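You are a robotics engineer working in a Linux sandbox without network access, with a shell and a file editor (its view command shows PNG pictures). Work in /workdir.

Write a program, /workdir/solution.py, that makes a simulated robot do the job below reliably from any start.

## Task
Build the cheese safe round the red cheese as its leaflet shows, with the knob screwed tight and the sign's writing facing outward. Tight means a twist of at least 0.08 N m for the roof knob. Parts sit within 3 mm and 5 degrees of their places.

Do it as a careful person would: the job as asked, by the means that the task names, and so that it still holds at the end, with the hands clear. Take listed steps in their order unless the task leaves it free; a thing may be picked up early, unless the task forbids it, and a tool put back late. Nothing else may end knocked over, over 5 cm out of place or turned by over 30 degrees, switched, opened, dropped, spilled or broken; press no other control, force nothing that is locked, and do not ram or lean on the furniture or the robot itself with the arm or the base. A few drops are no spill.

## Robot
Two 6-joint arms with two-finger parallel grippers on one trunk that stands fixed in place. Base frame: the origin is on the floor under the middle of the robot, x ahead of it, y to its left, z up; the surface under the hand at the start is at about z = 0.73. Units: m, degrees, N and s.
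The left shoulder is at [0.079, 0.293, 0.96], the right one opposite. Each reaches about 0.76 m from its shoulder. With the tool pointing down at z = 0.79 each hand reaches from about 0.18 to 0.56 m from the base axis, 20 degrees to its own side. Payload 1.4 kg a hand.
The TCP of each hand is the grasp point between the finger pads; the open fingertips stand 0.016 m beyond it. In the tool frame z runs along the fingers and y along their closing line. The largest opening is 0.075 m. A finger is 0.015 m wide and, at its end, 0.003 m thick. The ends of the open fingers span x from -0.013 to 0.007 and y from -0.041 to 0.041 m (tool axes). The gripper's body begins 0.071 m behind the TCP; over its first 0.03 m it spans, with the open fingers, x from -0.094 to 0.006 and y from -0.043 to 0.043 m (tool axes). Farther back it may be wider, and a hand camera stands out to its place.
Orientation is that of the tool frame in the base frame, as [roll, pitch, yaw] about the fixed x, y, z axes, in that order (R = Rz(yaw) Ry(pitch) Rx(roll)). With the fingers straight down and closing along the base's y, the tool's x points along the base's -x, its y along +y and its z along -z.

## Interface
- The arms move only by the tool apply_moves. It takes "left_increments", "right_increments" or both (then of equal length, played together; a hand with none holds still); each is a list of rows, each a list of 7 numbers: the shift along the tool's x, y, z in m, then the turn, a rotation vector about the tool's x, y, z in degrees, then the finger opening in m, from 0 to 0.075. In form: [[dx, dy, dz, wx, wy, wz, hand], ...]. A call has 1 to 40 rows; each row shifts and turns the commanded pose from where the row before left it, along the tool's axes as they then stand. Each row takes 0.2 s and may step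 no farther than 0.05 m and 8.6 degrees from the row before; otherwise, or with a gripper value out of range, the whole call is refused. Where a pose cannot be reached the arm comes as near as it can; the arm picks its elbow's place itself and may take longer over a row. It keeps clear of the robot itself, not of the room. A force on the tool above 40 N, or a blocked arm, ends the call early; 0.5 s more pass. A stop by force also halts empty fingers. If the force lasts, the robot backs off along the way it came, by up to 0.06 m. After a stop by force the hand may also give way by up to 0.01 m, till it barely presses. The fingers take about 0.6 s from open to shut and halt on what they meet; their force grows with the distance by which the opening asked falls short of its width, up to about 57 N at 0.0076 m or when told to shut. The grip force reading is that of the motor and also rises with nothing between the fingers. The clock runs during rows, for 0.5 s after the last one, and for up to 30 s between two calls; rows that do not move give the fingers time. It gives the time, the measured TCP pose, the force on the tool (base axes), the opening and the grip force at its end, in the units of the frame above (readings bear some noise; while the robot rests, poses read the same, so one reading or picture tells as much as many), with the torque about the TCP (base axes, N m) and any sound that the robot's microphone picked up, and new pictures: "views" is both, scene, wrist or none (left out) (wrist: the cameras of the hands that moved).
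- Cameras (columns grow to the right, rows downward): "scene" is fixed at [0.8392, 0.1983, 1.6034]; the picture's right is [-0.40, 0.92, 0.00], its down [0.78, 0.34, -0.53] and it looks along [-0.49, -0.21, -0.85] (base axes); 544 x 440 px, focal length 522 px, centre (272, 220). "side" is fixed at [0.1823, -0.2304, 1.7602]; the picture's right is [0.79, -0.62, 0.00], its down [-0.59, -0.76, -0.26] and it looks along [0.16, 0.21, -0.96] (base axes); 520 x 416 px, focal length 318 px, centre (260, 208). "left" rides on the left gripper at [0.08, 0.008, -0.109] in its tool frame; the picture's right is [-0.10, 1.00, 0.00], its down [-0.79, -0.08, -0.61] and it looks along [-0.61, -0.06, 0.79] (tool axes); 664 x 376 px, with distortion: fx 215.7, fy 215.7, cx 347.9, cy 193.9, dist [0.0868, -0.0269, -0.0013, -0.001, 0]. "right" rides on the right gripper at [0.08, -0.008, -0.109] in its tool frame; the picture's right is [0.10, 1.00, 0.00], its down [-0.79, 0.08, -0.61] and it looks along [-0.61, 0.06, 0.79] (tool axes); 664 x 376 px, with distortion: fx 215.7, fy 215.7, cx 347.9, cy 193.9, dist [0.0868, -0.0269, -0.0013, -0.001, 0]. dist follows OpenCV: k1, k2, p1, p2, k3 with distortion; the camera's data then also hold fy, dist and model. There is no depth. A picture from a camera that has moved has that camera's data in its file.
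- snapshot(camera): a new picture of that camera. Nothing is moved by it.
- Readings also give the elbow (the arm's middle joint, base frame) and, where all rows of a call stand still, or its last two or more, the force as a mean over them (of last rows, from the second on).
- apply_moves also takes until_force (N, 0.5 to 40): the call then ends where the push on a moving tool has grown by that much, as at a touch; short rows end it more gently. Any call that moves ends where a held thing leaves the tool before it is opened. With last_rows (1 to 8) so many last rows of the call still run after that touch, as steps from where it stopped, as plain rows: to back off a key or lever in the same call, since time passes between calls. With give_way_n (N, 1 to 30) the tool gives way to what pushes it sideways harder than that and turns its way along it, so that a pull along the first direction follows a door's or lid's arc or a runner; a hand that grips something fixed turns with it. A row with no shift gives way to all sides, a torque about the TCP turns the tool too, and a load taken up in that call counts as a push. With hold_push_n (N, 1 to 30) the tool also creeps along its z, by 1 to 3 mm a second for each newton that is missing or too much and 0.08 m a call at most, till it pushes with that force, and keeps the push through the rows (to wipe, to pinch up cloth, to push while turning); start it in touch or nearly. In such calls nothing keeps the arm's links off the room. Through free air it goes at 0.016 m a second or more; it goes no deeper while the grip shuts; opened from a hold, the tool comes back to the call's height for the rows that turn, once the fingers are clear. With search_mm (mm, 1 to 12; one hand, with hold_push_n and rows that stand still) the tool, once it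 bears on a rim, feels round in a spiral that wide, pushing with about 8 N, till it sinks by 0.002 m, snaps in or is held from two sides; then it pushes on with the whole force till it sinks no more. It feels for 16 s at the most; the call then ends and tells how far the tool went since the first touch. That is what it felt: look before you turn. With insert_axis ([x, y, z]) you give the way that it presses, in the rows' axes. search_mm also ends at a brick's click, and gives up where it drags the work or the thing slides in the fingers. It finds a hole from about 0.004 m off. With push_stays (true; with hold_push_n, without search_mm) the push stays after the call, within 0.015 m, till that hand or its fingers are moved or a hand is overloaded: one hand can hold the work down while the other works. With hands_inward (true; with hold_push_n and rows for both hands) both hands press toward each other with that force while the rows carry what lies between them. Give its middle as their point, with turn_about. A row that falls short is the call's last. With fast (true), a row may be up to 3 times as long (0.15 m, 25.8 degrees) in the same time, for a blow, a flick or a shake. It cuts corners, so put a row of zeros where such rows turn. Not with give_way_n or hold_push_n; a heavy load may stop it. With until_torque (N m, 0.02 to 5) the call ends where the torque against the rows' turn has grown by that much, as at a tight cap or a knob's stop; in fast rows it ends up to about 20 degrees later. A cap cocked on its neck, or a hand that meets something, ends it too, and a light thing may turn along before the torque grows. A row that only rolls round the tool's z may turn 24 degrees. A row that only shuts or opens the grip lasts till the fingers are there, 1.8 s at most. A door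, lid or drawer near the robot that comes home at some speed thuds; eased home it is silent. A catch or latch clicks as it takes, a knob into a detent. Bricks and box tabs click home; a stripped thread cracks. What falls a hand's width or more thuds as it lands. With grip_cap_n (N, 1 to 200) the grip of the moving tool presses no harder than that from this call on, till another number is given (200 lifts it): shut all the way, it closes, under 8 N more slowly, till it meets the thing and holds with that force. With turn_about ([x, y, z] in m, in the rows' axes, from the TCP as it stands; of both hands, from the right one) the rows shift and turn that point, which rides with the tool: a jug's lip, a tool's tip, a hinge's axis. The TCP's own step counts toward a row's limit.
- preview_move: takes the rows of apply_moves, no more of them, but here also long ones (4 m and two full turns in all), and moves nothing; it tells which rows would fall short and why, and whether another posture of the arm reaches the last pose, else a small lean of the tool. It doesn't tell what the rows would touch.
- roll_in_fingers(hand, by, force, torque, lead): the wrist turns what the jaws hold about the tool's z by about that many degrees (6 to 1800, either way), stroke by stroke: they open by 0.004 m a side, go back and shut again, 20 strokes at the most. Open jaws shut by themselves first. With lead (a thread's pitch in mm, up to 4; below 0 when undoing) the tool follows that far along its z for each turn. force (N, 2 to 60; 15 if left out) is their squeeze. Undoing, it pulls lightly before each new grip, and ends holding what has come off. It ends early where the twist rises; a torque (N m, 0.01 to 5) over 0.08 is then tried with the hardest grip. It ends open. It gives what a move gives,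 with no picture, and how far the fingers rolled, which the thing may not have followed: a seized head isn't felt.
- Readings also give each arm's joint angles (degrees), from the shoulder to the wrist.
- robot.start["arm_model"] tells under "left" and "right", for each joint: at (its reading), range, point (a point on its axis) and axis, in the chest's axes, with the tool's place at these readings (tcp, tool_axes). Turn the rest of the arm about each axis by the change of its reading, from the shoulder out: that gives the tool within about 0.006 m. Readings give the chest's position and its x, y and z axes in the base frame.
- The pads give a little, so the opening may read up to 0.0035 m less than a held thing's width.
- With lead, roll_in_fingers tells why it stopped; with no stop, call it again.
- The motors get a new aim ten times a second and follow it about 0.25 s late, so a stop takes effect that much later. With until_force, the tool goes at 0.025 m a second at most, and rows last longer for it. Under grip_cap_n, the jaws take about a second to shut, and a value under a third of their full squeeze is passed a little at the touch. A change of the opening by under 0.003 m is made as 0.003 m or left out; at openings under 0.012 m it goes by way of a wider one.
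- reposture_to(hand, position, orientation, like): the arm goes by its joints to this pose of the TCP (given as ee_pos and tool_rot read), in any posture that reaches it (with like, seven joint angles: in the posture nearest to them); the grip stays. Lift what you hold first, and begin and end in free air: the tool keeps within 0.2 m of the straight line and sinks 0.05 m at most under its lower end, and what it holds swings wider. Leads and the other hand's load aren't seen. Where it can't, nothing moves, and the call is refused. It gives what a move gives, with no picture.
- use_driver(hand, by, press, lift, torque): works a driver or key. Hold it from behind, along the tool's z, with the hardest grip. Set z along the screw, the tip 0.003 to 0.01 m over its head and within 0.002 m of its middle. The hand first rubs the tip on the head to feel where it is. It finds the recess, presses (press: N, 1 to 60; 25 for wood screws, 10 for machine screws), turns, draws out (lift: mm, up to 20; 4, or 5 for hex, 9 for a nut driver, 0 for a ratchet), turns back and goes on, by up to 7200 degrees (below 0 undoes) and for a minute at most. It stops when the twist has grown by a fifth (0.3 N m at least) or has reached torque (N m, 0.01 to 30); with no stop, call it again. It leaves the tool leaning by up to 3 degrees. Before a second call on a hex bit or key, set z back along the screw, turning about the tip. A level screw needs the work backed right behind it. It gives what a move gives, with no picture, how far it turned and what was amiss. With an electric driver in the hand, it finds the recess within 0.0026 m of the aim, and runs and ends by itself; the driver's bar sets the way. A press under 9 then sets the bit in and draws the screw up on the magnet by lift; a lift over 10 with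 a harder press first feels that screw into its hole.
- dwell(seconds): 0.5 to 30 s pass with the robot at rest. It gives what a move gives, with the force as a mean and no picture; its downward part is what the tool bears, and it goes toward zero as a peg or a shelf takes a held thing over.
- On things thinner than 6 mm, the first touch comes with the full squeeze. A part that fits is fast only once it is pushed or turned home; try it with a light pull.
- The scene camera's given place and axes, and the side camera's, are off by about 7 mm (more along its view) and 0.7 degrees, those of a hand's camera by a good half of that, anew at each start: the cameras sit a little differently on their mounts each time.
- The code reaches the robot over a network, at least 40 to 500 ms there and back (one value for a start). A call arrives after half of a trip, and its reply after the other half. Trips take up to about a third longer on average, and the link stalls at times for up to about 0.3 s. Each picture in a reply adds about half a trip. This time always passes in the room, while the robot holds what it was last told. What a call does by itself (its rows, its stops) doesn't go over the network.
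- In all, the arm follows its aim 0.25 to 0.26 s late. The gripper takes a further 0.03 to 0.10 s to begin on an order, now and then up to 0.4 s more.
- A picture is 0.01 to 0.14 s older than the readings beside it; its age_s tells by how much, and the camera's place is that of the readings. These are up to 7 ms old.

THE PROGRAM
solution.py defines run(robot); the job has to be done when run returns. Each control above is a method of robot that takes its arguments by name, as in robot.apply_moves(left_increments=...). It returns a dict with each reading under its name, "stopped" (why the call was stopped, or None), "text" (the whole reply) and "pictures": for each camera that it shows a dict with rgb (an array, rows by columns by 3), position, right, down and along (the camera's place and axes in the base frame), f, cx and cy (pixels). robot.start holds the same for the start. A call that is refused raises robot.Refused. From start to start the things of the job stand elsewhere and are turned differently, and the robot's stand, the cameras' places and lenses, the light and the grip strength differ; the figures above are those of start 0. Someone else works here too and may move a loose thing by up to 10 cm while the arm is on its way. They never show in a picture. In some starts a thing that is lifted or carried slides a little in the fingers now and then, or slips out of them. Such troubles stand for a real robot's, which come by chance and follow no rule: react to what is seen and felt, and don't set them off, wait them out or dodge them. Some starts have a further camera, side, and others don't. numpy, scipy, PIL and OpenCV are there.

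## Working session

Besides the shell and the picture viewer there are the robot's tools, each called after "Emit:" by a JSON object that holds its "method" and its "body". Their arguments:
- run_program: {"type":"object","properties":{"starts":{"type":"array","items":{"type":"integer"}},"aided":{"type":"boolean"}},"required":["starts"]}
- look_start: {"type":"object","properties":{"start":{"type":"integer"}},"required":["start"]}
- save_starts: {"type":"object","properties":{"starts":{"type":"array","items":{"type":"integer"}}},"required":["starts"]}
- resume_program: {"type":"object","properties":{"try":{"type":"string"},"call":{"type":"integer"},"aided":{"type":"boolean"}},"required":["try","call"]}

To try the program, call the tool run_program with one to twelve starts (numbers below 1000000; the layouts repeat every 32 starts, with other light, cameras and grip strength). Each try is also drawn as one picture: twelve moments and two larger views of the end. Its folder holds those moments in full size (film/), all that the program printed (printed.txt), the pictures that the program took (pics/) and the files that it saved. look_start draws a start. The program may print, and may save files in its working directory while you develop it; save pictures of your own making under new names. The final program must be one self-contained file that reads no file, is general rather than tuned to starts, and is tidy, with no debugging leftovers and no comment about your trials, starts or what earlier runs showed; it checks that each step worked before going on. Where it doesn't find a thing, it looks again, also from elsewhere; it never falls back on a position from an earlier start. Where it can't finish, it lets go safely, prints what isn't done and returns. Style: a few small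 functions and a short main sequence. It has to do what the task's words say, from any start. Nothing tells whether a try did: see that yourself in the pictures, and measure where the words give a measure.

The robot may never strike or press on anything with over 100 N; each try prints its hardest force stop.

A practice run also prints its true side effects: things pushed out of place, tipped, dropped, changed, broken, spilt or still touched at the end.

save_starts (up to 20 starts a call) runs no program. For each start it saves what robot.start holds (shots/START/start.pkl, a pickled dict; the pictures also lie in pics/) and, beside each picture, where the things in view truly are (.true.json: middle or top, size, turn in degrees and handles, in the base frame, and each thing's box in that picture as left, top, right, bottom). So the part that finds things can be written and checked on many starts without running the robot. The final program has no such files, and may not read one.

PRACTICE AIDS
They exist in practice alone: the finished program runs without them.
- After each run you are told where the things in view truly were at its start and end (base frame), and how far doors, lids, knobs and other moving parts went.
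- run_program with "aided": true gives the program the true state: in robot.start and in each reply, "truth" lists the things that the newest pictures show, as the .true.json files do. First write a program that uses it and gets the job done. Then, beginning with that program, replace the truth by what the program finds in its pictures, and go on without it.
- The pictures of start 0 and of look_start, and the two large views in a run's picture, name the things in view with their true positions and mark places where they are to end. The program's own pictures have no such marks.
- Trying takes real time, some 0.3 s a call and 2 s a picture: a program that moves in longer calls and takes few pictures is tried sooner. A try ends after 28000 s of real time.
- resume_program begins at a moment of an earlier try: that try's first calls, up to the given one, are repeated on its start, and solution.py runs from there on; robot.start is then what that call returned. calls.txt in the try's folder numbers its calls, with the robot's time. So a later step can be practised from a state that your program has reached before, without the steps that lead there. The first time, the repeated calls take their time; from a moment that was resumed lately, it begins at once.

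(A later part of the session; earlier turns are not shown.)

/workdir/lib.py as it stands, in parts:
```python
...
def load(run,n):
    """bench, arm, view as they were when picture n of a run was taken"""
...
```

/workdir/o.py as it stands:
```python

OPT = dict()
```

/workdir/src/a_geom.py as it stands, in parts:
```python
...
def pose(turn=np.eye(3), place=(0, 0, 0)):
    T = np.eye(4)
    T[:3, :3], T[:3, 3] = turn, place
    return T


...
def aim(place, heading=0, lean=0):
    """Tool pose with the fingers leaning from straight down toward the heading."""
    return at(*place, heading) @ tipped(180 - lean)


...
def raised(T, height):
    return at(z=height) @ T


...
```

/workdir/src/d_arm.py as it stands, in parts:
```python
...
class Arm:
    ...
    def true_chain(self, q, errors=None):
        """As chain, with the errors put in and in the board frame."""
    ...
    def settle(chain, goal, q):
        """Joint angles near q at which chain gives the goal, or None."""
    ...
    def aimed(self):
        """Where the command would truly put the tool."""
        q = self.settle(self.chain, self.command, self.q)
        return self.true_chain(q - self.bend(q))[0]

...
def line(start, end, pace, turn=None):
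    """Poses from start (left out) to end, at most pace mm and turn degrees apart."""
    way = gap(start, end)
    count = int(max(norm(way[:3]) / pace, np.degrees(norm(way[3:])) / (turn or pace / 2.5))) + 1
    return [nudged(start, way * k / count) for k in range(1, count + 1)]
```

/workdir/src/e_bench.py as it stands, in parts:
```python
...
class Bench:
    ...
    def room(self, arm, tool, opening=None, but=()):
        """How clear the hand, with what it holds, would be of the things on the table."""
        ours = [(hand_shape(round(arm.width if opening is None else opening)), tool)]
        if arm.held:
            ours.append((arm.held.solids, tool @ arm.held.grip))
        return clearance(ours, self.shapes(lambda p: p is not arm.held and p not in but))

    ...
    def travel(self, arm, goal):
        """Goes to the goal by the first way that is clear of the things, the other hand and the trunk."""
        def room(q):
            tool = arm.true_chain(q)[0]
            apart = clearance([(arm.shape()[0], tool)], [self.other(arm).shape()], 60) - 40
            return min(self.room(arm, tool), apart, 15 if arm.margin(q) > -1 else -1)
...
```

```bash
cd /workdir && cat src/g_steps.py src/h_main.py src/dev.py; for f in build.sh res.sh hl.sh dr.sh pv.py lib.py; do echo "--- $f"; cat $f; done; ls runs
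```

```text
# ---------------------------------------------------------------- the steps

def survey(bench):
    """Finds the board with both cameras, then the loose parts."""
    for arm in bench.arms:
        for x, y, z in ((-140, 170, 230), (-170, 120, 280), (-90, 200, 260), (-180, 220, 200)):
            arm.move(aim((x, 30 + y * arm.sign, z), -15 * arm.sign, 15))
            if bench.find_board(arm):
                break
        else:
            raise Failed('the board is not found')
    for part in (bench.cheese, bench.dish, bench.knob):
        locate(bench, part)


def fit_dish(bench):
    grips = [at(yaw=yaw) @ aim((0, 36 * side, 11), 0, lean) @ at(z=-16) for lean in range(5, 41, 10) for side in (-1, 1) for yaw in ROUND]
    install(bench, bench.dish, bench.arms[::-1], grips, 4, [at(z=BASE_TOP, yaw=yaw) for yaw in ROUND], 5)


def fit_cheese(bench):
    grips = [aim((0, 0, 32), heading, lean) @ at(z=-6) for lean in range(-10, 41, 10) for heading in ROUND]
    install(bench, bench.cheese, bench.arms[::-1], grips, 55, [at(z=BASE_TOP + 4, yaw=yaw) for yaw in ROUND])


def drag(bench):
    """The shift of the base that lets the left arm reach all round it, and leaves room for the hand at its front."""
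    far, way = apply(bench.base.pose, [PITCH, -PITCH, 0]) - bench.left.shoulder(), unit(np.array([-.64, .77, 0]))
    return next((s for s in range(0, 90, 5) if norm((far + s * way)[:2]) < 545 or far[0] + s * way[0] < 442), 90) * way


def knob_grips():
    return [aim((0, 0, 21.5), heading, lean) @ at(z=-9) for lean in range(-30, 41, 10) for heading in ROUND]


def park_knob(bench):
    """Stands the knob upright where both arms reach it."""
    knob = bench.knob
    seats = [at(x, y, BOARD_TOP, yaw) for x in (-130, -170) for y in (-120, -160) for yaw in ROUND]
    locate(bench, knob)
    arm, _ = carry(bench, knob, bench.nearest(knob), knob_grips(), 31, bench.board, seats)
    if not bench.sees(bench.look(arm), knob):
        raise Failed('the knob is lost')


def make_room(bench):
    x, y = apply(inv(at(*drag(bench)) @ bench.base.pose), bench.knob.pose[:3, 3])[:2]
    if tilt(bench.knob.pose) > 20 or max(-x - 20, abs(y)) < 125:
        park_knob(bench)


def draw_base(bench):
    """Draws the base toward the left arm by a fingertip in a socket."""
    arm, base, shift = bench.left, bench.base, drag(bench)
    log('drag', shift)
    if norm(shift) < 15:
        return
    stand_by(bench, bench.right)
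    arm.opening, way = 0, unit(shift)
    hooks = [aim((-PITCH, PITCH, BASE_TOP - 6), heading, lean) @ at(z=-16) for lean in range(5, 40, 5) for heading in (-45, -20)]
    hook = base.pose @ best_grip(bench, [arm], base, hooks, [at(*shift) @ base.pose], 0, 25)[1]
    bench.travel(arm, raised(hook, 22))
    close_in(bench, arm, raised(hook, 18))
    arm.slide(hook, pace=4)
    pulls = [arm.pressing(T, 8 * way + 1.5 * DOWN, apply(T, [0, 0, 14])) for T in [hook] + line(hook, at(*shift) @ hook, 5)]
    arm.play(line(arm.command, pulls[0], 4) + pulls[1:])
    shift = apply(arm.tool(), [0, 0, 14]) - apply(hook, [0, 0, 14]) - 3 * way
    log('moved', shift)
    arm.play(line(arm.command, arm.pressing(at(*shift[:2]) @ hook), 8))
    arm.slide(raised(arm.aimed(), 30))
    for part in bench.safe:
        part.pose, part.landmark = at(*shift[:2]) @ part.pose, False
    bench.travel(arm, arm.within_reach(base.pose @ aim((0, 30, 150), -30, 15)))
    if not bench.refit(bench.look(arm), bench.safe, spread([5, 5, .1], [.05, .05, 4])):
        raise Failed('the base is lost')
    for part in bench.safe:
        part.landmark = True
    log('base', show(gap(at(), base.pose)), truth('base'))


def fit_post(bench, k):
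    a, b = CORNERS[k]
    grips = [aim((0, 0, 74), heading, lean) for lean in range(10, 76, 5) for heading in (0, 90, 180, 270)]
    install(bench, bench.posts[k], bench.arms, grips, 23, [at(PITCH * a, PITCH * b, BASE_TOP, np.degrees(np.arctan2(b, a)) + 135)], TENON)


def fit_screen(bench, k):
    seats = [at(yaw=(0, -90, 90, 180)[k]) @ at(PITCH, 0, BASE_TOP, yaw) for yaw in (0, 180)]
    grips = [aim((0, -s * shift, 88), 90 * s, lean) for shift in (0, 18) for lean in range(10, 71, 5) for s in (-1, 1)]
    install(bench, bench.screens[k], bench.arms, grips, 6, seats, POST_LENGTH)


def fit_roof(bench):
    grips = [aim((0, 0, 20.5), heading, lean) @ at(z=-11) for lean in range(5, 51, 5) for heading in (20, 40, 0)]
    install(bench, bench.roof, bench.arms[::-1], grips, 3.5, [at(z=POST_TOP)], 6.5)


def fit_knob(bench):
    seats = [at(z=POST_TOP + 18, yaw=yaw) for yaw in ROUND]
    try:
        install(bench, bench.knob, bench.nearest(bench.knob), knob_grips(), 31, seats, 7)
    except Awkward:
        park_knob(bench)
        install(bench, bench.knob, bench.nearest(bench.knob), knob_grips(), 31, seats, 7)


def sweep(bench, hub):
    """The arm, the lean and the widest run of headings, clockwise, at which a hand reaches this place."""
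    best = None, 0, []
    for lean in range(15, 46, 5):
        for arm in bench.arms:
            run = [h for h in range(125, -125, -5) if arm.ease(aim(hub, h, lean)) > 8]
            run = max(np.split(run, np.flatnonzero(np.diff(run) < -5) + 1), key=len)
            if len(run) > len(best[2]) + 1:
                best = arm, lean, run
    return best


def screw_knob(bench):
    """Turns the knob, stroke by stroke, till it is down on the roof and the twist rises."""
    knob = bench.knob
    arm, lean, run = sweep(bench, apply(knob.pose, [0, 0, 23]))
    log('grip sweep', arm.side, lean, run[0], run[-1])
    knob.landmark, arm.opening = False, 52
    stand_by(bench, bench.other(arm))
    over = aim(apply(knob.pose, [0, 0, 23]), run[len(run) // 2], lean)
    bench.travel(arm, arm.within_reach(raised(over, 35)))
    close_in(bench, arm, over)
    for stroke in range(OPT.get('strokes', 30)):
        hub = apply(bench.roof.pose, [0, 0, 23 + (inv(bench.roof.pose) @ knob.pose)[2, 3]])
        arm.play([arm.pressing(aim(hub, h, lean)) for h in run[::-1] if h > heading_of(arm.tool())])
        close_in(bench, arm, aim(hub, run[0], lean))
        arm.fingers(0, grip_cap_n=8)
        try:
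            arm.play([arm.pressing(aim(hub, h, lean), 2 * DOWN, hub) for h in run], until_torque=.15)
            stiff = False
        except Stopped:
            stiff = True
        log('hop stroke', stroke, stiff, show(gap(aim(hub, run[-1], lean), arm.tool())), show(gap(arm.reading, arm.command)), arm.reply[arm.side + '_moment'], arm.width)
        if not stiff:
            arm.play(line(arm.command, arm.pressing(aim(hub, run[-1], lean)), 8))
        arm.fingers(52)
        arm.steady()
        for view in (bench.look(arm), bench.look(bench.other(arm))):
            bench.refit(view, bench.safe, spread([1, 1, .1], [.05, .05, 1]))
            bench.refit(view, [knob], spread([.1, .1, 1], .1))
        log('hop knob', (inv(bench.roof.pose) @ knob.pose)[:3, 3], off(knob), show(gap(at(), bench.base.pose)))
        if stiff and (inv(bench.roof.pose) @ knob.pose)[2, 3] < 13.5:
            break
    arm.slide(arm.within_reach(raised(arm.tool(), 30)))


def fit_sign(bench):
    sign, seat = bench.sign, at(-89, 0, 22)
    grips = [aim((0, 0, 37), 0, lean) @ at(z=-8) for lean in range(45, 66, 5)]
    try:
        install(bench, sign, bench.arms, grips, 51, [seat], 12)
    except Awkward:
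        faces = [aim((0, 0, 38), heading, lean) for lean in range(5, 71, 5) for heading in (-90, 90)]
        arm, _ = carry(bench, sign, bench.arms, faces, 4, bench.board, [at(-32, 252, 13)], 17)
        sign.landmark = bench.sees(bench.look(arm), sign)
        install(bench, sign, bench.arms, grips, 51, [seat], 12)


def clear_hands(bench):
    for arm in bench.arms:
        stand_by(bench, arm)


STEPS = [('looking round', survey), ('dish', fit_dish), ('cheese', fit_cheese), ('making room', make_room),
         ('drawing the base near', draw_base),
         *[('post %d' % (k + 1), fit_post, k) for k in range(4)],
         *[('screen %d' % (k + 1), fit_screen, k) for k in range(4)],
         ('roof', fit_roof), ('knob', fit_knob), ('screwing', screw_knob), ('sign', fit_sign), ('clear', clear_hands)]


def run(robot):
    bench = Bench(robot)
    for name, step, *details in STEPS:
        step(bench, *details)

# ======== development harness ========
import time as _time, pickle as _pickle, os as _os
np.set_printoptions(precision=2, suppress=True, linewidth=200)
_LOG = open('dev.log', 'w'); _N = [0]; _T0 = _time.time(); _CALL = [0]; TRUTH = {}
def log(*a):
    print('[%d]' % _CALL[0], *a, file=_LOG); _LOG.flush()
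def show(x): return np.r_[x[:3], np.degrees(x[3:])]
_fit_init = Fit.__init__
def _fit(self, view, tracked, others, frame, doubt, *a, **k):
    _fit_init(self, view, tracked, others, frame, doubt, *a, **k)
    import sys
    who = sys._getframe(1).f_code.co_name
    fr = sys._getframe(1)
    if who == '<listcomp>': fr = sys._getframe(2); who = fr.f_code.co_name
    p = fr.f_locals.get('part') or (fr.f_locals.get('parts') or [None])[0]; who += ':' + p.name if p is not None else ''
    if who.startswith(('follow', 'search')): return
    log('   fit', getattr(view, 'n', -1), who, 'm %.2f n %d s %.1f' % (self.match, self.count, self.surprise), show(self.twist), 'sd', show(np.sqrt(np.diag(self.doubt))))
    if hasattr(view, 'n') and DRAW:
        try:
            E = Edges(view, [(s, self.move @ T) for s, T in tracked], others, 3); E.scan(4); w = E.match(np.zeros(len(E.points)), 1)[1]
            view.marks.append((who, E.pixels.astype(np.float32), w.astype(np.float32)))
            _pickle.dump(view.marks, open('m%03d.pkl' % view.n, 'wb'))
        except Exception as e: pass
Fit.__init__ = _fit
DRAW = True
_picture = Bench.picture
def _pic(self, arm):
    view = _picture(self, arm); _N[0] += 1; view.n = _N[0]; view.marks = []
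    if DRAW:
        cv2.imwrite('p%03d.png' % view.n, view.rgb[..., ::-1].astype(np.uint8))
        _pickle.dump(dict(lens=dict(f=view.f, dist=view.lens, cx=view.centre[0] + .4, cy=view.centre[1] + .4), side=arm.side, camera=view.camera, parts=[(p.name, p.pose, p.landmark, p.grip) for p in self.parts], hands=[(a.width, a.tool()) for a in self.arms], errors=arm.errors, doubt=arm.doubt, q=arm.q), open('s%03d.pkl' % view.n, 'wb'))
    log('picture', view.n, arm.side)
    return view
Bench.picture = _pic
class _Robot:
    def __init__(s, r): s._r = r; s.start = r.start; s.Refused = r.Refused; s.note(r.start)
    def note(s, r):
        if 'truth' in r:
            TRUTH['now'] = r['truth']
            for t in r['truth']:
                if t['name'] in ('roof knob', 'cheese dish', 'waxed cheese truckle'): TRUTH[t['name']] = t
            for t in r['truth']:
                if 'board' in t['name'] and 'o' not in TRUTH: TRUTH['o'] = np.array(t['centre']) * [1000, 1000, 0] + [45, -12, 730]
    def __getattr__(s, name):
        f = getattr(s._r, name)
        def g(**k):
            r = f(**k); _CALL[0] += 1; s.note(r)
            if name != 'snapshot' and 'text' in r:
                extra = [l for l in r['text'].split('\n') if not l.startswith(('time_s', 'left_', 'right_', 'chest', 'left joints allow', 'right joints allow', 'pictures', 'truth'))]
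                if extra or r.get('stopped'): log('   !!', name, r.get('stopped'), extra)
            return r
        return g
def truth(name):
    return [(np.round(np.array(t['centre']) * 1000 - TRUTH.get('o', 0)).tolist(), t['yaw'], t['tilt']) for t in TRUTH.get('now', []) + [TRUTH[k] for k in ('roof knob', 'cheese dish', 'waxed cheese truckle') if k in TRUTH] if {'cheese': 'truckle', 'roof': 'safe roof'}.get(name, name) in t['name']]
_play = Arm.play
def _p(self, commands, **o):
    try: _play(self, commands, **o)
    except Stopped: log('   !! stopped at', self.tool()[:3, 3], 'F', self.force); raise
    log(self.side, len(commands), 'rows', o or '', 'tool', self.tool()[:3, 3], 'lag', (self.reading - self.command)[:3, 3], 'F', self.force, 'w %.1f' % self.width, 't', self.reply['time_s'])
    _REC.append((self.side, self.q, self.settle(self.chain, self.command, self.q), self.force, self.reply[self.side + '_moment'], _CALL[0], self.errors, self.width, self.reply[self.side + '_grip_force']))
_REC = []
Arm.play = _p
_follow = Bench.follow
def _fol(self, view, arm, *a):
    part = arm.held; before = part.pose; m = _follow(self, view, arm, *a)
    log('   follow', view.n, part.name, 'm %.2f' % m, show(gap(before, part.pose)), 'sd', show(np.sqrt(np.diag(part.doubt))) if np.ndim(part.doubt) == 2 else '', off(part))
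    mark(self, view, part)
    return m
Bench.follow = _fol
def mark(self, view, part):
    if not DRAW: return
    try:
        E = Edges(view, [(part.solids, part.pose)], self.shapes(lambda p: p is not part) + self.hands(), 3); E.scan(4); w = E.match(np.zeros(len(E.points)), 1)[1]
        view.marks.append((part.name, E.pixels.astype(np.float32), w.astype(np.float32))); _pickle.dump(view.marks, open('m%03d.pkl' % view.n, 'wb'))
    except Exception: pass
def off(part):
    c = np.vstack([s.corners for s in part.solids]); c = apply(part.pose, (c.min(0) + c.max(0)) / 2)
    t = truth(part.name)
    if not t: return ''
    t = min(t, key=lambda t: norm(t[0] - c))
    return 'true-believed %s yaw %s tilt %s' % ((t[0] - c).round(1), t[1], t[2])
def _run(robot):
    import sys, types
    m = types.ModuleType('<run_path>'); m.__dict__.update(globals()); sys.modules['<run_path>'] = m
    first, last = OPT.get('first'), OPT.get('last')
    if OPT.get('resume'):
        bench, o, _CALL[0] = _pickle.load(open(OPT['resume'], 'rb')); TRUTH['o'] = o; TRUTH['fixed'] = True
        bench.robot = robot
        for a in bench.arms: a.robot = robot; a.in_step = getattr(a, 'in_step', True)
        for p, f in zip(bench.parts, Bench(_Start(OPT['resume'])).parts): p.__dict__.update({k: v for k, v in f.__dict__.items() if k not in ('pose', 'landmark', 'grip', 'doubt')})
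    else: bench = Bench(robot)
    for name, step, *details in OPT.get('steps') or STEPS:
        if first and name != first: continue
        first = None
        log('=====', name, 'call', _CALL[0], 'real %.0f' % (_time.time() - _T0))
        bench.robot = bench.left.robot = bench.right.robot = None
        _pickle.dump((bench, TRUTH.get('o'), _CALL[0]), open('ck_%s.pkl' % name.replace(' ', '_'), 'wb'))
        bench.robot = bench.left.robot = bench.right.robot = robot
        if name == last: break
        step(bench, *details)
def run(robot):
    try: _run(_Robot(robot))
    except Exception:
        import traceback; log(traceback.format_exc()); print(traceback.format_exc()[-600:])
    _pickle.dump(_REC, open('rec.pkl', 'wb'))
    log('real %.0f s' % (_time.time() - _T0))

class _Start:
    def __init__(s, _): s.start = _pickle.load(open('/workdir/shots/0/start.pkl', 'rb'))
--- build.sh
#!/bin/bash
# usage: build.sh [experiment file | final]
cd /workdir
if [ "$1" = final ]; then cat src/[a-h]_*.py > solution.py
else cat src/[a-h]_*.py $1 src/dev.py > solution.py; fi
python3 -m py_compile solution.py && wc -l solution.py
--- res.sh
#!/bin/bash
# res.sh run step [last step] : build for resuming; prints the call
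d=$(ls -d /workdir/runs/$1*); f=$d/ck_${2// /_}.pkl
echo -e "\nOPT = dict(resume='$f', first='$2', last='$3')" > /workdir/o.py
/workdir/build.sh o.py; grep "===== $2 call" $d/dev.log; basename $d
--- hl.sh
#!/bin/bash
# hl.sh run [extra pattern] : highlights
d=$(ls -d /workdir/runs/$1 /workdir/runs/$1* 2>/dev/null | head -1)
grep -h "=====\|hop\|pressed\|settled\|!!\|moved\|base \[\|seated\|\] grip \|Failed\|Error\|search \|trouble${2:+\\|$2}" $d/dev.log | sed 's/ sd \[[^]]*\]//; s/  */ /g; s/\(\.[0-9]\)[0-9]*/\1/g; s/true-believed/tb/; s/np.float64//; s/array//' | cut -c1-${W:-130}
--- dr.sh
#!/bin/bash
export OMP_NUM_THREADS=1
python3 /workdir/dry.py "$@" 2>&1 | cut -c1-200 | sed 's/[0-9]\{8,\}//; s/grip \(.\)[a-z]* \(.\)[a-z]* \[[^m]*merit /\1\2/; s/grip sweep//' | tr '\n' ' ' | sed 's/start/\nstart/g; s/  */ /g'; echo
--- pv.py
# viewer: pv.py rundir n1 n2 ... [-c cols] [-s scale] [-r crop] [-n (no marks)]
import sys,pickle,argparse,os,glob,cv2,numpy as np
p=argparse.ArgumentParser();p.add_argument('run');p.add_argument('n',nargs='+');p.add_argument('-c',type=int,default=2);p.add_argument('-s',type=float,default=1);p.add_argument('-r');p.add_argument('-x',action='store_true');p.add_argument('-o',default='/workdir/v/a.png')
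a=p.parse_args()
run=a.run if os.path.isdir(a.run) else sorted(glob.glob('/workdir/runs/'+a.run+'*'))[0]
ns=[]
for s in a.n:
    if '-' in s: x,y=map(int,s.split('-')); ns+=list(range(x,y+1))
    else: ns.append(int(s))
ims=[]
for n in ns:
    im=cv2.imread(f'{run}/p{n:03d}.png')
    if im is None: continue
    x0=y0=0
    if a.r: x0,y0,x1,y1=map(int,a.r.split(',')); im=im[y0:y1,x0:x1]
    im=cv2.resize(im,None,fx=a.s,fy=a.s,interpolation=cv2.INTER_CUBIC)
    f=f'{run}/m{n:03d}.pkl'
    if os.path.exists(f) and not a.x:
        last={}
        for who,px,w in pickle.load(open(f,'rb')): last[who]=(px,w)
        for who,(px,w) in last.items():
            for (u,v),k in zip(px,w):
                c=((0,255,0) if who.startswith('look') else (255,255,0)) if k>.15 else (255,0,255)
                u=int(round((u-x0+.5)*a.s-.5)); v=int(round((v-y0+.5)*a.s-.5))
                if 0<=u<im.shape[1] and 0<=v<im.shape[0]:
                    if a.s>=2: cv2.rectangle(im,(u,v),(u+1,v+1),c,-1)
                    else: im[v,u]=c
    cv2.putText(im,str(n),(3,14),0,.5,(0,255,255),1)
    ims.append(im)
while len(ims)%a.c: ims.append(0*ims[0])
cv2.imwrite(a.o,np.vstack([np.hstack(ims[k:k+a.c]) for k in range(0,len(ims),a.c)]))
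--- lib.py
import glob,pickle
exec(''.join(open(f).read() for f in sorted(glob.glob('/workdir/src/[a-h]_*.py'))))
np.set_printoptions(precision=2, suppress=True, linewidth=200)
def show(x): return np.r_[x[:3], np.degrees(x[3:])]
class FakeRobot:
    def __init__(s,st): s.start=st
def load(run,n):
    """bench, arm, view as they were when picture n of a run was taken"""
    import re
    run=sorted(glob.glob('/workdir/runs/'+run+'*'))[0]
    k=int(re.search(r'start(\d+)',run).group(1))
    st=pickle.load(open('/workdir/shots/%d/start.pkl'%(k%32),'rb')); s=pickle.load(open(run+'/s%03d.pkl'%n,'rb'))
    b=Bench(FakeRobot(st)); arm=b.left if s['side']=='left' else b.right
    for p,(name,T,l,g) in zip(b.parts,s['parts']): p.pose,p.landmark,p.grip=T,l,g
    arm.errors,arm.doubt,arm.q=s['errors'],s['doubt'],s['q']
    for a,(w,T) in zip(b.arms,s['hands']):
        a.width=w
        if a is not arm: a.shape=lambda w=w,T=T:(hand_shape(round(w,1)),T)
    pic=dict(s.get('lens') or st['pictures'][arm.side]); pic['rgb']=cv2.imread(run+'/p%03d.png'%n)[...,::-1]
    return b,arm,View(pic,s['camera'])
003_start10
004_start0
005_start0
005_start21
005_start6
006_start1
007_start1
008_start1
009_start1
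010_start1
011_start1
012_start7
013_start7
014_start0
014_start21
015_start21
015_start7
016_start21
016_start7
017_start21
018_start21
019_start24
020_start24
021_start24
022_start2
022_start23
```

```bash
cd /workdir && ls runs/022_start23 | grep -v '^[pms][0-9]' ; awk '/===== post 3/{f=1} f' runs/022_start23/dev.log | sed 's/ sd \[[^]]*\]//; s/  */ /g; s/\(\.[0-9]\)[0-9]*/\1/g; s/true-believed/tb/' | cut -c1-170 | head -90
```

```text
calls.txt
ck_cheese.pkl
ck_dish.pkl
ck_drawing_the_base_near.pkl
ck_looking_round.pkl
ck_making_room.pkl
ck_post_1.pkl
ck_post_2.pkl
ck_post_3.pkl
ck_post_4.pkl
dev.log
film
film.png
pics
printed.txt
rec.pkl
solution.py
[201] ===== post 3 call 201 real 753
[201] grip post left [ 0. 0. 74.] lean 30 head -90 -90 merit 34
[202] right 2 rows tool [ -89.4 -208.7 159.1] lag [-1.2 0.3 -0.9 ] F [ 3.9 1.6 -1. ] w 0.0 t 450.7
[203] left 10 rows tool [ 68.4 247.0 139.5] lag [-1.1 -1.5 -2.7] F [ 7.6 -1.9 0.9] w 44.2 t 453.6
[204] picture 64 left
[204] fit 64 look m 0.8 n 858 s 1.2 [-0.2 -1.5 -0.9 -0.0 -0.0 -0.1]
[204] fit 64 refit:post m 0.7 n 129 s 0.3 [ 0.1 -0.1 -0.0 0.0 -0.0 -0.0]
[204] hover post [ 0.0 -0.1 -0.0 0.0 -0.0 -0.0] tb [-0.1 0.2 0.8] yaw 0.0 tilt 0
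[205] left 6 rows tool [ 69.7 246.5 103.5 ] lag [ 0.0 -2.4 1.7] F [ 2.8 -0.2 1.3] w 44.2 t 456.3
[206] left 9 rows tool [ 71.1 248.1 104.6] lag [ 1.5 -0.9 2.9] F [ 1.9 -0.5 -0.3] w 44.2 t 458.8
[207] picture 65 left
[207] fit 65 look m 0.8 n 819 s 1.5 [ 0.1 -0.1 1.8 -0.1 -0.2 -0.0]
[208] left 9 rows tool [ 66.8 249.0 97.3] lag [-3.1 0.2 -4.5] F [-1.7 0.4 -0.7] w 44.2 t 462.0
[209] left 3 rows {'grip_cap_n': 200} tool [ 68.8 248.8 100.5] lag [-1.0 0.1 -1.2] F [0.8 0.2 0.5] w 23.4 t 463.5
[209] gripped post 23.4
[210] picture 66 left
[210] fit 66 look m 0.7 n 805 s 0.4 [ 0.0 -0.2 0.2 -0.0 -0.0 0.0]
[211] left 6 rows tool [ 66.3 249.4 128.5] lag [-3.4 0.5 -8.4] F [-1.4 -0.1 -1.7] w 23.4 t 466.3
[212] picture 67 left
[212] fit 67 look m 0.8 n 752 s 0.9 [-0.6 0.4 -0.3 0.0 0. -0.1]
[212] fit 67 refit:base m 0.6 n 205 s 0.6 [-0.3 0.2 -0. -0. -0. -0.0]
[212] follow 67 post m 0.6 [ 0.0 -0.1 0.5 -0.1 -0.9 0.0] tb [-0.1 0. 0.9] yaw 0.0 tilt 0
[213] left 26 rows tool [-110.8 -8.0 135.5] lag [-0.2 0.9 -0.8] F [0.5 0.2 0.7] w 23.4 t 474.4
[214] left 1 rows tool [-110.7 -8.2 133.3] lag [-0.7 1.1 -0.4] F [-0.7 -0.3 0.9] w 23.4 t 475.3
[215] left 9 rows tool [-111.1 -7.4 127.9] lag [-1.2 1.9 -5.8] F [ 0.7 -1.2 -0.6] w 23.4 t 477.8
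[216] picture 68 left
[216] fit 68 look m 0.7 n 480 s 1.4 [ 1.7 0.1 -0.7 0.0 -0.1 -0.0]
[216] fit 68 refit:base m 0.7 n 500 s 0.8 [ 0.2 -0.1 0.0 0.0 0.0 -0.0]
[216] follow 68 post m 0.8 [ 0.0 -0.6 0.1 -0.4 -0.0 0.0] tb [0.7 2.5 1.3] yaw 0.0 tilt 0
[217] picture 69 right
[217] fit 69 look m 0.7 n 773 s 1.5 [ 1.6 0.2 -0.2 0.0 0.0 -0.0]
[217] fit 69 watch m 0.6 n 524 s 1.7 [ 0.4 1.4 0.1 0.0 -0.1 0.1]
[217] follow 69 post m 0.8 [ 0.1 0.3 0.2 -0.0 -0.1 -0.1] tb [0.7 2.1 1. ] yaw 0.0 tilt 0
[218] left 17 rows tool [-110.7 -8.5 120.2] lag [ 1.4 -2.5 7.1] F [-3.3 3.1 0.4] w 23.2 t 483.9
[218] hop 0 [-0.3 0.5 -0.9 0.0 -0.1 -0.0] tb [0.8 2.5 1.6] yaw 0.0 tilt 0
[219] left 14 rows tool [-110.9 -9.7 116.4] lag [ 1.1 -3.8 3.4] F [-2. 0.7 -0.6] w 23.2 t 487.5
[219] hop stirred 0 [-0.8 -0.8 -4.7 -0.0 0.0 -0.1]
[220] left 7 rows tool [-112.0 -10.0 104.6] lag [ 6.8 -13.2 18.1] F [-4.1 4. 2.6] w 23.2 t 489.7
[220] pressed [-1.8 -1.0 -1.5 0.0 -0.0 -0.2] tb [2.2 3. 2.1] yaw 0.0 tilt 0
[221] left 3 rows tool [-110.7 -9.8 105.8] lag [ 0.6 -2.6 2.7] F [ 1.3 -0.7 0.6] w 23.2 t 491.0
[222] left 3 rows tool [-111.2 -9.4 105.7] lag [ 0.0 -2.3 2.6] F [-0.2 0. 0.4] w 44.2 t 492.5
[223] left 6 rows tool [-111.5 -9.9 143.1] lag [-0.3 -0.5 -2.6] F [-0.6 0.6 -1.4] w 44.2 t 494.5
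[224] picture 70 left
[224] fit 70 look m 0.7 n 438 s 0.9 [-0.0 0.5 0.3 0.0 -0.2 -0.0]
[224] fit 70 refit:base m 0.7 n 453 s 0.5 [-0. -0.0 0.0 0.0 -0. 0.0]
[224] fit 70 refit:post m 0.8 n 286 s 0.7 [-0.6 -0.5 -0.7 0.3 0. -0.0]
[224] settled post 0.8 [-0.6 -0.3 -0.7 0.3 0. -0.0] tb [-0. 2.6 1.4] yaw 0.0 tilt 0
[224] ===== post 4 call 224 real 814
[224] grip post left [ 0. 0. 74.] lean 10 head -0 -0 merit 36
[225] right 2 rows tool [ -88.5 -172.4 159.6] lag [-0.0 -0.5 -0.3] F [ 1.6 -1.1 1. ] w 0.0 t 498.2
[226] left 16 rows tool [ 70.3 300.6 145.3] lag [ 0.6 -6.3 3.2] F [ 4.1 -0.8 1.2] w 44.2 t 502.2
[227] picture 71 left
[227] fit 71 look m 0.5 n 404 s 1.5 [ 1.1 -0.6 -1.2 0.0 0.1 -0.2]
[227] fit 71 refit:post m 0.3 n 178 s 1.3 [ 0.5 -0.5 0.0 -0.4 0.2 0.0]
[227] Traceback (most recent call last):
 File "solution.py", line 1309, in run
 try: _run(_Robot(robot))
 ~~~~^^^^^^^^^^^^^^^
 File "solution.py", line 1307, in _run
 step(bench, *details)
 ~~~~^^^^^^^^^^^^^^^^^
 File "solution.py", line 1108, in fit_post
 install(bench, bench.posts[k], bench.arms, grips, 23, [at(PITCH * a, PITCH * b, BASE_TOP, np.degrees(np.arctan2(b, a)) + 135)], TENON)
 ~~~~~~~^^^^^^^^^^^^^^^^^^^^^^^^^^^^^^^^^^^^^^^^^^^^^^^^^^^^^^^^^^^^^^^^^^^^^^^^^^^^^^^^^^^^^^^^^^^^^^^^^^^^^^^^^^^^^^^^^^^^^^^^^^^^^^^
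 File "solution.py", line 1020, in install
 arm, seat = carry(bench, part, arms, grips, width, bench.base, seats, depth)
 ~~~~~^^^^^^^^^^^^^^^^^^^^^^^^^^^^^^^^^^^^^^^^^^^^^^^^^^^^^^^^^^^
 File "solution.py", line 994, in carry
 pick(bench, arm, part, grip, width)
 ~~~~^^^^^^^^^^^^^^^^^^^^^^^^^^^^^^^
 File "solution.py", line 929, in pick
 raise Failed('the %s is not where it was' % part.name)
<run_path>.Failed: the post is not where it was

[227] real 825 s
```

```bash
cd /workdir && cat runs/022_start23/printed.txt | tail -20; ls runs/022_start23/film; python3 pv.py runs/022_start23 70 71 64 65 -c 2
```

```text
^^^^^^^^^^^^^^^^^^^^^^^^^^^^^^^^^^^^^^^^^^^^^^^^^^^^^^^^^^^^^^^^^^^^^^^^^^^^^^^^^^^^^^^^^^^^^^^^^^^^^^^^^^^^^^^^^^^^^^^^^^^^^
  File "solution.py", line 1020, in install
    arm, seat = carry(bench, part, arms, grips, width, bench.base, seats, depth)
                ~~~~~^^^^^^^^^^^^^^^^^^^^^^^^^^^^^^^^^^^^^^^^^^^^^^^^^^^^^^^^^^^
  File "solution.py", line 994, in carry
    pick(bench, arm, part, grip, width)
    ~~~~^^^^^^^^^^^^^^^^^^^^^^^^^^^^^^^
  File "solution.py", line 929, in pick
    raise Failed('the %s is not where it was' % part.name)
<run_path>.Failed: the post is not where it was

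00_0s.png
01_25s.png
02_53s.png
03_75s.png
04_107s.png
05_142s.png
06_168s.png
07_211s.png
08_267s.png
09_334s.png
10_419s.png
11_503s.png
```

View /workdir/v/a.png

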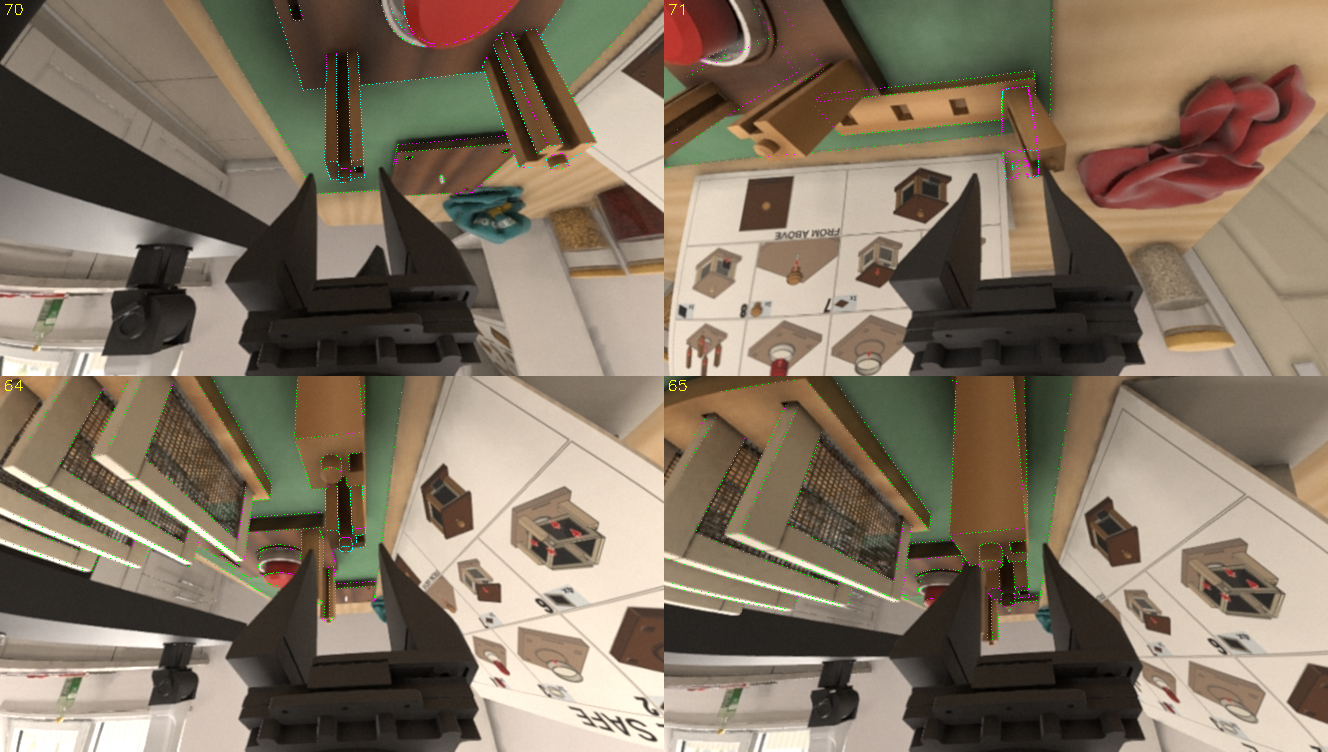

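View /workdir/runs/022_start23/film.png

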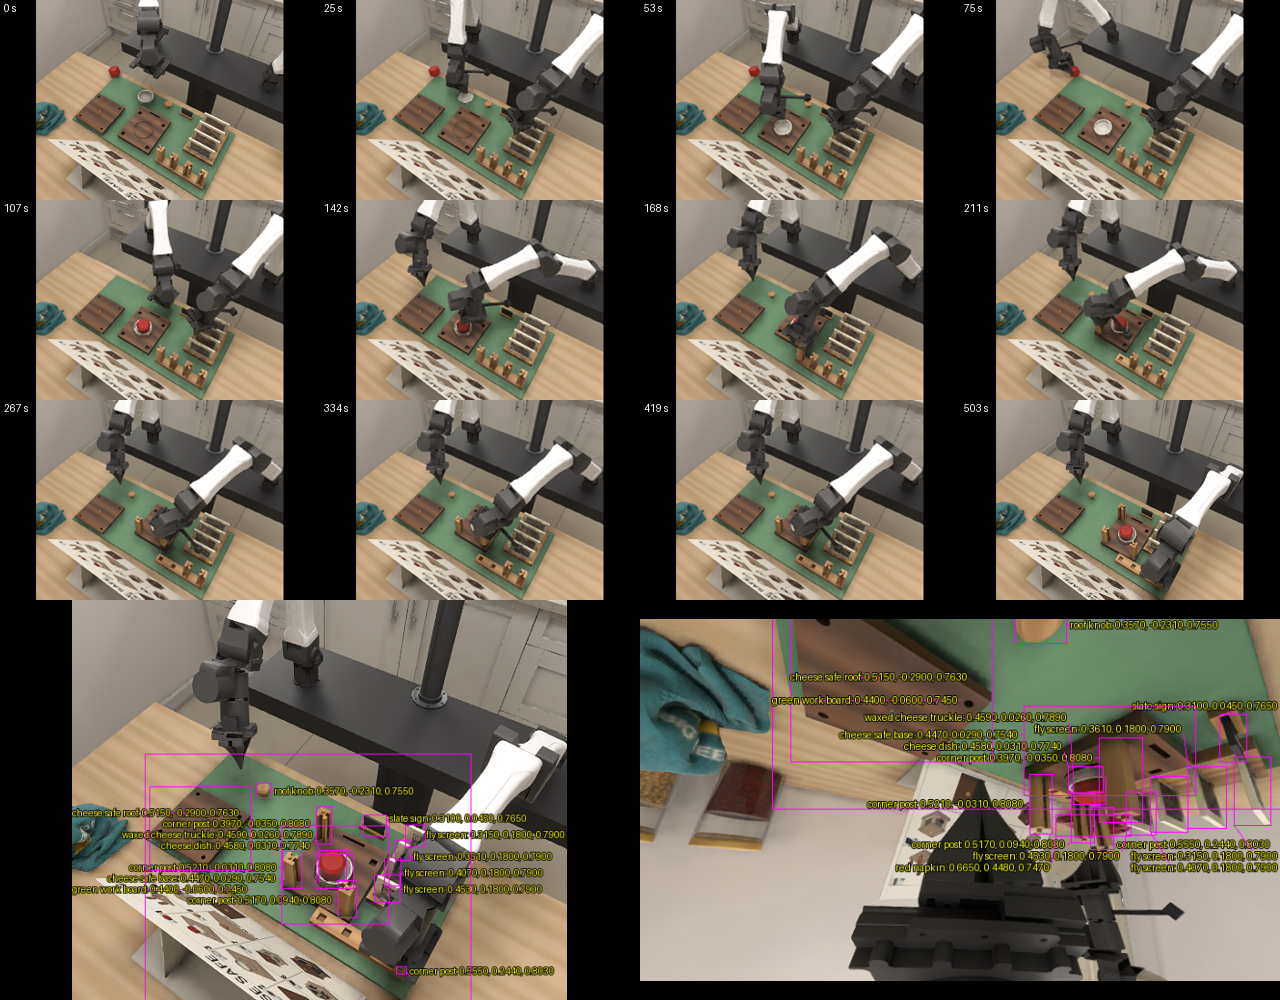

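```bash
cd /workdir && sed -i 's#run=sorted(glob.glob(./workdir/runs/.+run+.\*.))\[0\]#run=sorted(glob.glob("/workdir/runs/"+run+"*"),key=len)[0]#' lib.py && sed -i 's#^d=$(ls -d /workdir/runs/$1\*); #d=$(ls -d /workdir/runs/$1 /workdir/runs/$1* 2>/dev/null | head -1); #' res.sh && cat > t18.py <<'E'
from lib import *
import sys,types
m=types.ModuleType('<run_path>'); m.__dict__.update(globals()); sys.modules['<run_path>']=m
log=lambda *a:None
b,o,c=pickle.load(open('runs/022_start23/ck_post_4.pkl','rb'))
arm=b.left
goal=raised(b.posts[3].pose@aim((0,0,74),90,10),40)
print(goal)
start=arm.aimed()
rec=[]
arm.play=lambda cs,**k: rec.append(cs)
b.travel(arm,goal)
cs=rec[0]
q=arm.q
for A,B in zip([arm.command]+cs,cs):
    out=[]
    for T in line(A,B,8):
        q=arm.settle(arm.chain,T,q); t=arm.true_chain(q)[0]; out.append(round(b.room(arm,t)))
    print(t[:3,3],out)
E
OMP_NUM_THREADS=1 python3 t18.py; W=150 ./hl.sh 022_start23 | sed -n '/post 2/,/post 3/p' | head -30
```

```text
[[ -0.98   0.     0.17  70.  ]
 [ -0.     1.    -0.   307.  ]
 [ -0.17   0.    -0.98 142.  ]
 [  0.     0.     0.     1.  ]]
[-110.09   -9.4   162.74] [10, 10, 14]
[-110.43   -9.05  180.  ] [17, 18, 25]
[-90.97   4.71 180.66] [25, 25, 25, 25]
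[-72.39  19.59 181.26] [25, 25, 25, 25]
[-54.74  35.51 181.81] [25, 25, 25, 25]
[-38.08  52.41 182.28] [25, 25, 25, 25]
[-22.45  70.24 182.68] [25, 25, 25]
[ -7.91  88.92 183.  ] [25, 25, 25]
[  5.5  108.39 183.22] [25, 25, 25]
[ 17.74 128.57 183.34] [25, 25, 25]
[ 28.78 149.39 183.35] [25, 25, 25]
[ 38.58 170.79 183.25] [25, 25, 25]
[ 47.11 192.69 183.03] [25, 25, 25]
[ 54.34 215.01 182.69] [25, 25, 25]
[ 60.27 237.67 182.22] [25, 25, 25]
[ 64.86 260.61 181.62] [25, 25, 25]
[ 68.11 283.75 180.88] [25, 25, 25]
[ 70. 307. 180.] [25, 25, 25]
[ 71.66 306.8  170.93] [25, 24]
[ 72.22 306.74 161.54] [19, 17]
[ 71.67 306.8  151.88] [15, 11]
[ 70. 307. 142.] [10, 10]
[116] ===== post 2 call 116 real 328
[116] grip post left [ 0. 0. 74.] lean 35 head -0 -90 merit 33
[133] hop 0 [ 1.1 -0.5 2.6 -0.1 -0.3 0.0] tb [ 0.1 0.8 -1.8] yaw -180.0 tilt 2
[134] hop stirred 0 [ 0.6 -2.2 2.7 -0.5 -0.1 -0.0]
[135] hop 1 [ 0.7 -0.3 2.6 -0.1 -0.2 0.0] tb [ 0.5 0.6 -1.8] yaw -180.0 tilt 2
[136] hop stirred 1 [ 0.5 -0.4 2.3 -0.3 -0.5 0.0]
[137] hop 2 [ 0.6 -0.7 2.3 -0.1 -0.3 -0.1] tb [ 0.4 -0.2 -1.5] yaw -180.0 tilt 2
[138] hop stirred 2 [ 0.5 -1.8 2.4 -0.6 -0.4 -0.2]
[143] hop 3 [ 1.0 -0.9 2.9 -0.2 -0.3 -0.0] tb [-0.4 0.3 -2.1] yaw 180.0 tilt 2
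[144] hop stirred 3 [ 0.6 -1.7 2.5 -0.5 -0.2 -0.1]
[145] hop 4 [ 1.4 -0.1 2.7 -0.1 -0.3 0.0] tb [-0.2 -0.5 -1.9] yaw 180.0 tilt 2
[146] hop stirred 4 [ 1.3 -1.0 2.7 -0.4 -0.5 0. ]
[147] hop 5 [-0.0 -1.4 2.4 -0.1 -0.4 -0.1] tb [ 0.3 0.2 -1.6] yaw 180.0 tilt 2
[148] hop stirred 5 [ 0.6 -1.4 2.6 -0.6 -0.4 -0.1]
[153] hop 6 [ 1.7 -0.7 1.8 -0.1 -0.4 0.0] tb [-0.2 -0.4 -1. ] yaw 180.0 tilt 2
[154] hop stirred 6 [ 1.3 -1.3 2.1 -0.3 -0.6 -0.0]
[155] hop 7 [ 0.6 -1.0 1.9 -0.3 -0.2 -0.0] tb [ 0.1 -0.7 -1. ] yaw 179.0 tilt 2
[156] hop stirred 7 [ 0.5 -1.4 2.4 -0.4 -0.4 -0.1]
[157] hop 8 [ 0.5 -1.1 2.3 -0.2 -0.3 -0.1] tb [ 0.1 -0.3 -1.5] yaw 179.0 tilt 2
[158] hop stirred 8 [ 1. -0.9 2.4 -0.4 -0.6 -0.1 ]
[163] hop 9 [ 0.9 -1. 2.3 -0.2 -0.3 -0.1] tb [-0.4 0.4 -1.5] yaw 180.0 tilt 2
[164] hop stirred 9 [ 0.8 -2.0 2.7 -0.4 -0.4 -0.1]
[165] hop 10 [ 1.6 -0.1 2.8 -0.1 -0.4 -0.0] tb [ 0.7 0.8 -1.9] yaw 180.0 tilt 2
[166] hop stirred 10 [ 1.9 -0.4 3.0 -0.3 -0.7 0. ]
[167] hop 11 [ 0.5 -2.0 2.6 -0.1 -0.4 -0.0] tb [ 1. 1.4 -1.8] yaw 180.0 tilt 2
[168] hop stirred 11 [ 1.3 -1.7 2.6 -0.5 -0.5 -0.0]
[173] hop 12 [ 0.1 -1.1 2.4 -0.1 -0.2 -0.2] tb [ 0.5 1.2 -1.5] yaw 179.0 tilt 2
[174] hop stirred 12 [ 1.3 -0.0 3.1 -0.4 -0.5 0.0]
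[175] hop 13 [-0.0 -0.6 2.9 -0.1 -0.3 0.0] tb [ 0.1 -0.8 -2. ] yaw 180.0 tilt 2
[176] hop stirred 13 [-0.5 -0.3 2.5 -0.2 -0.0 -0.0]
```

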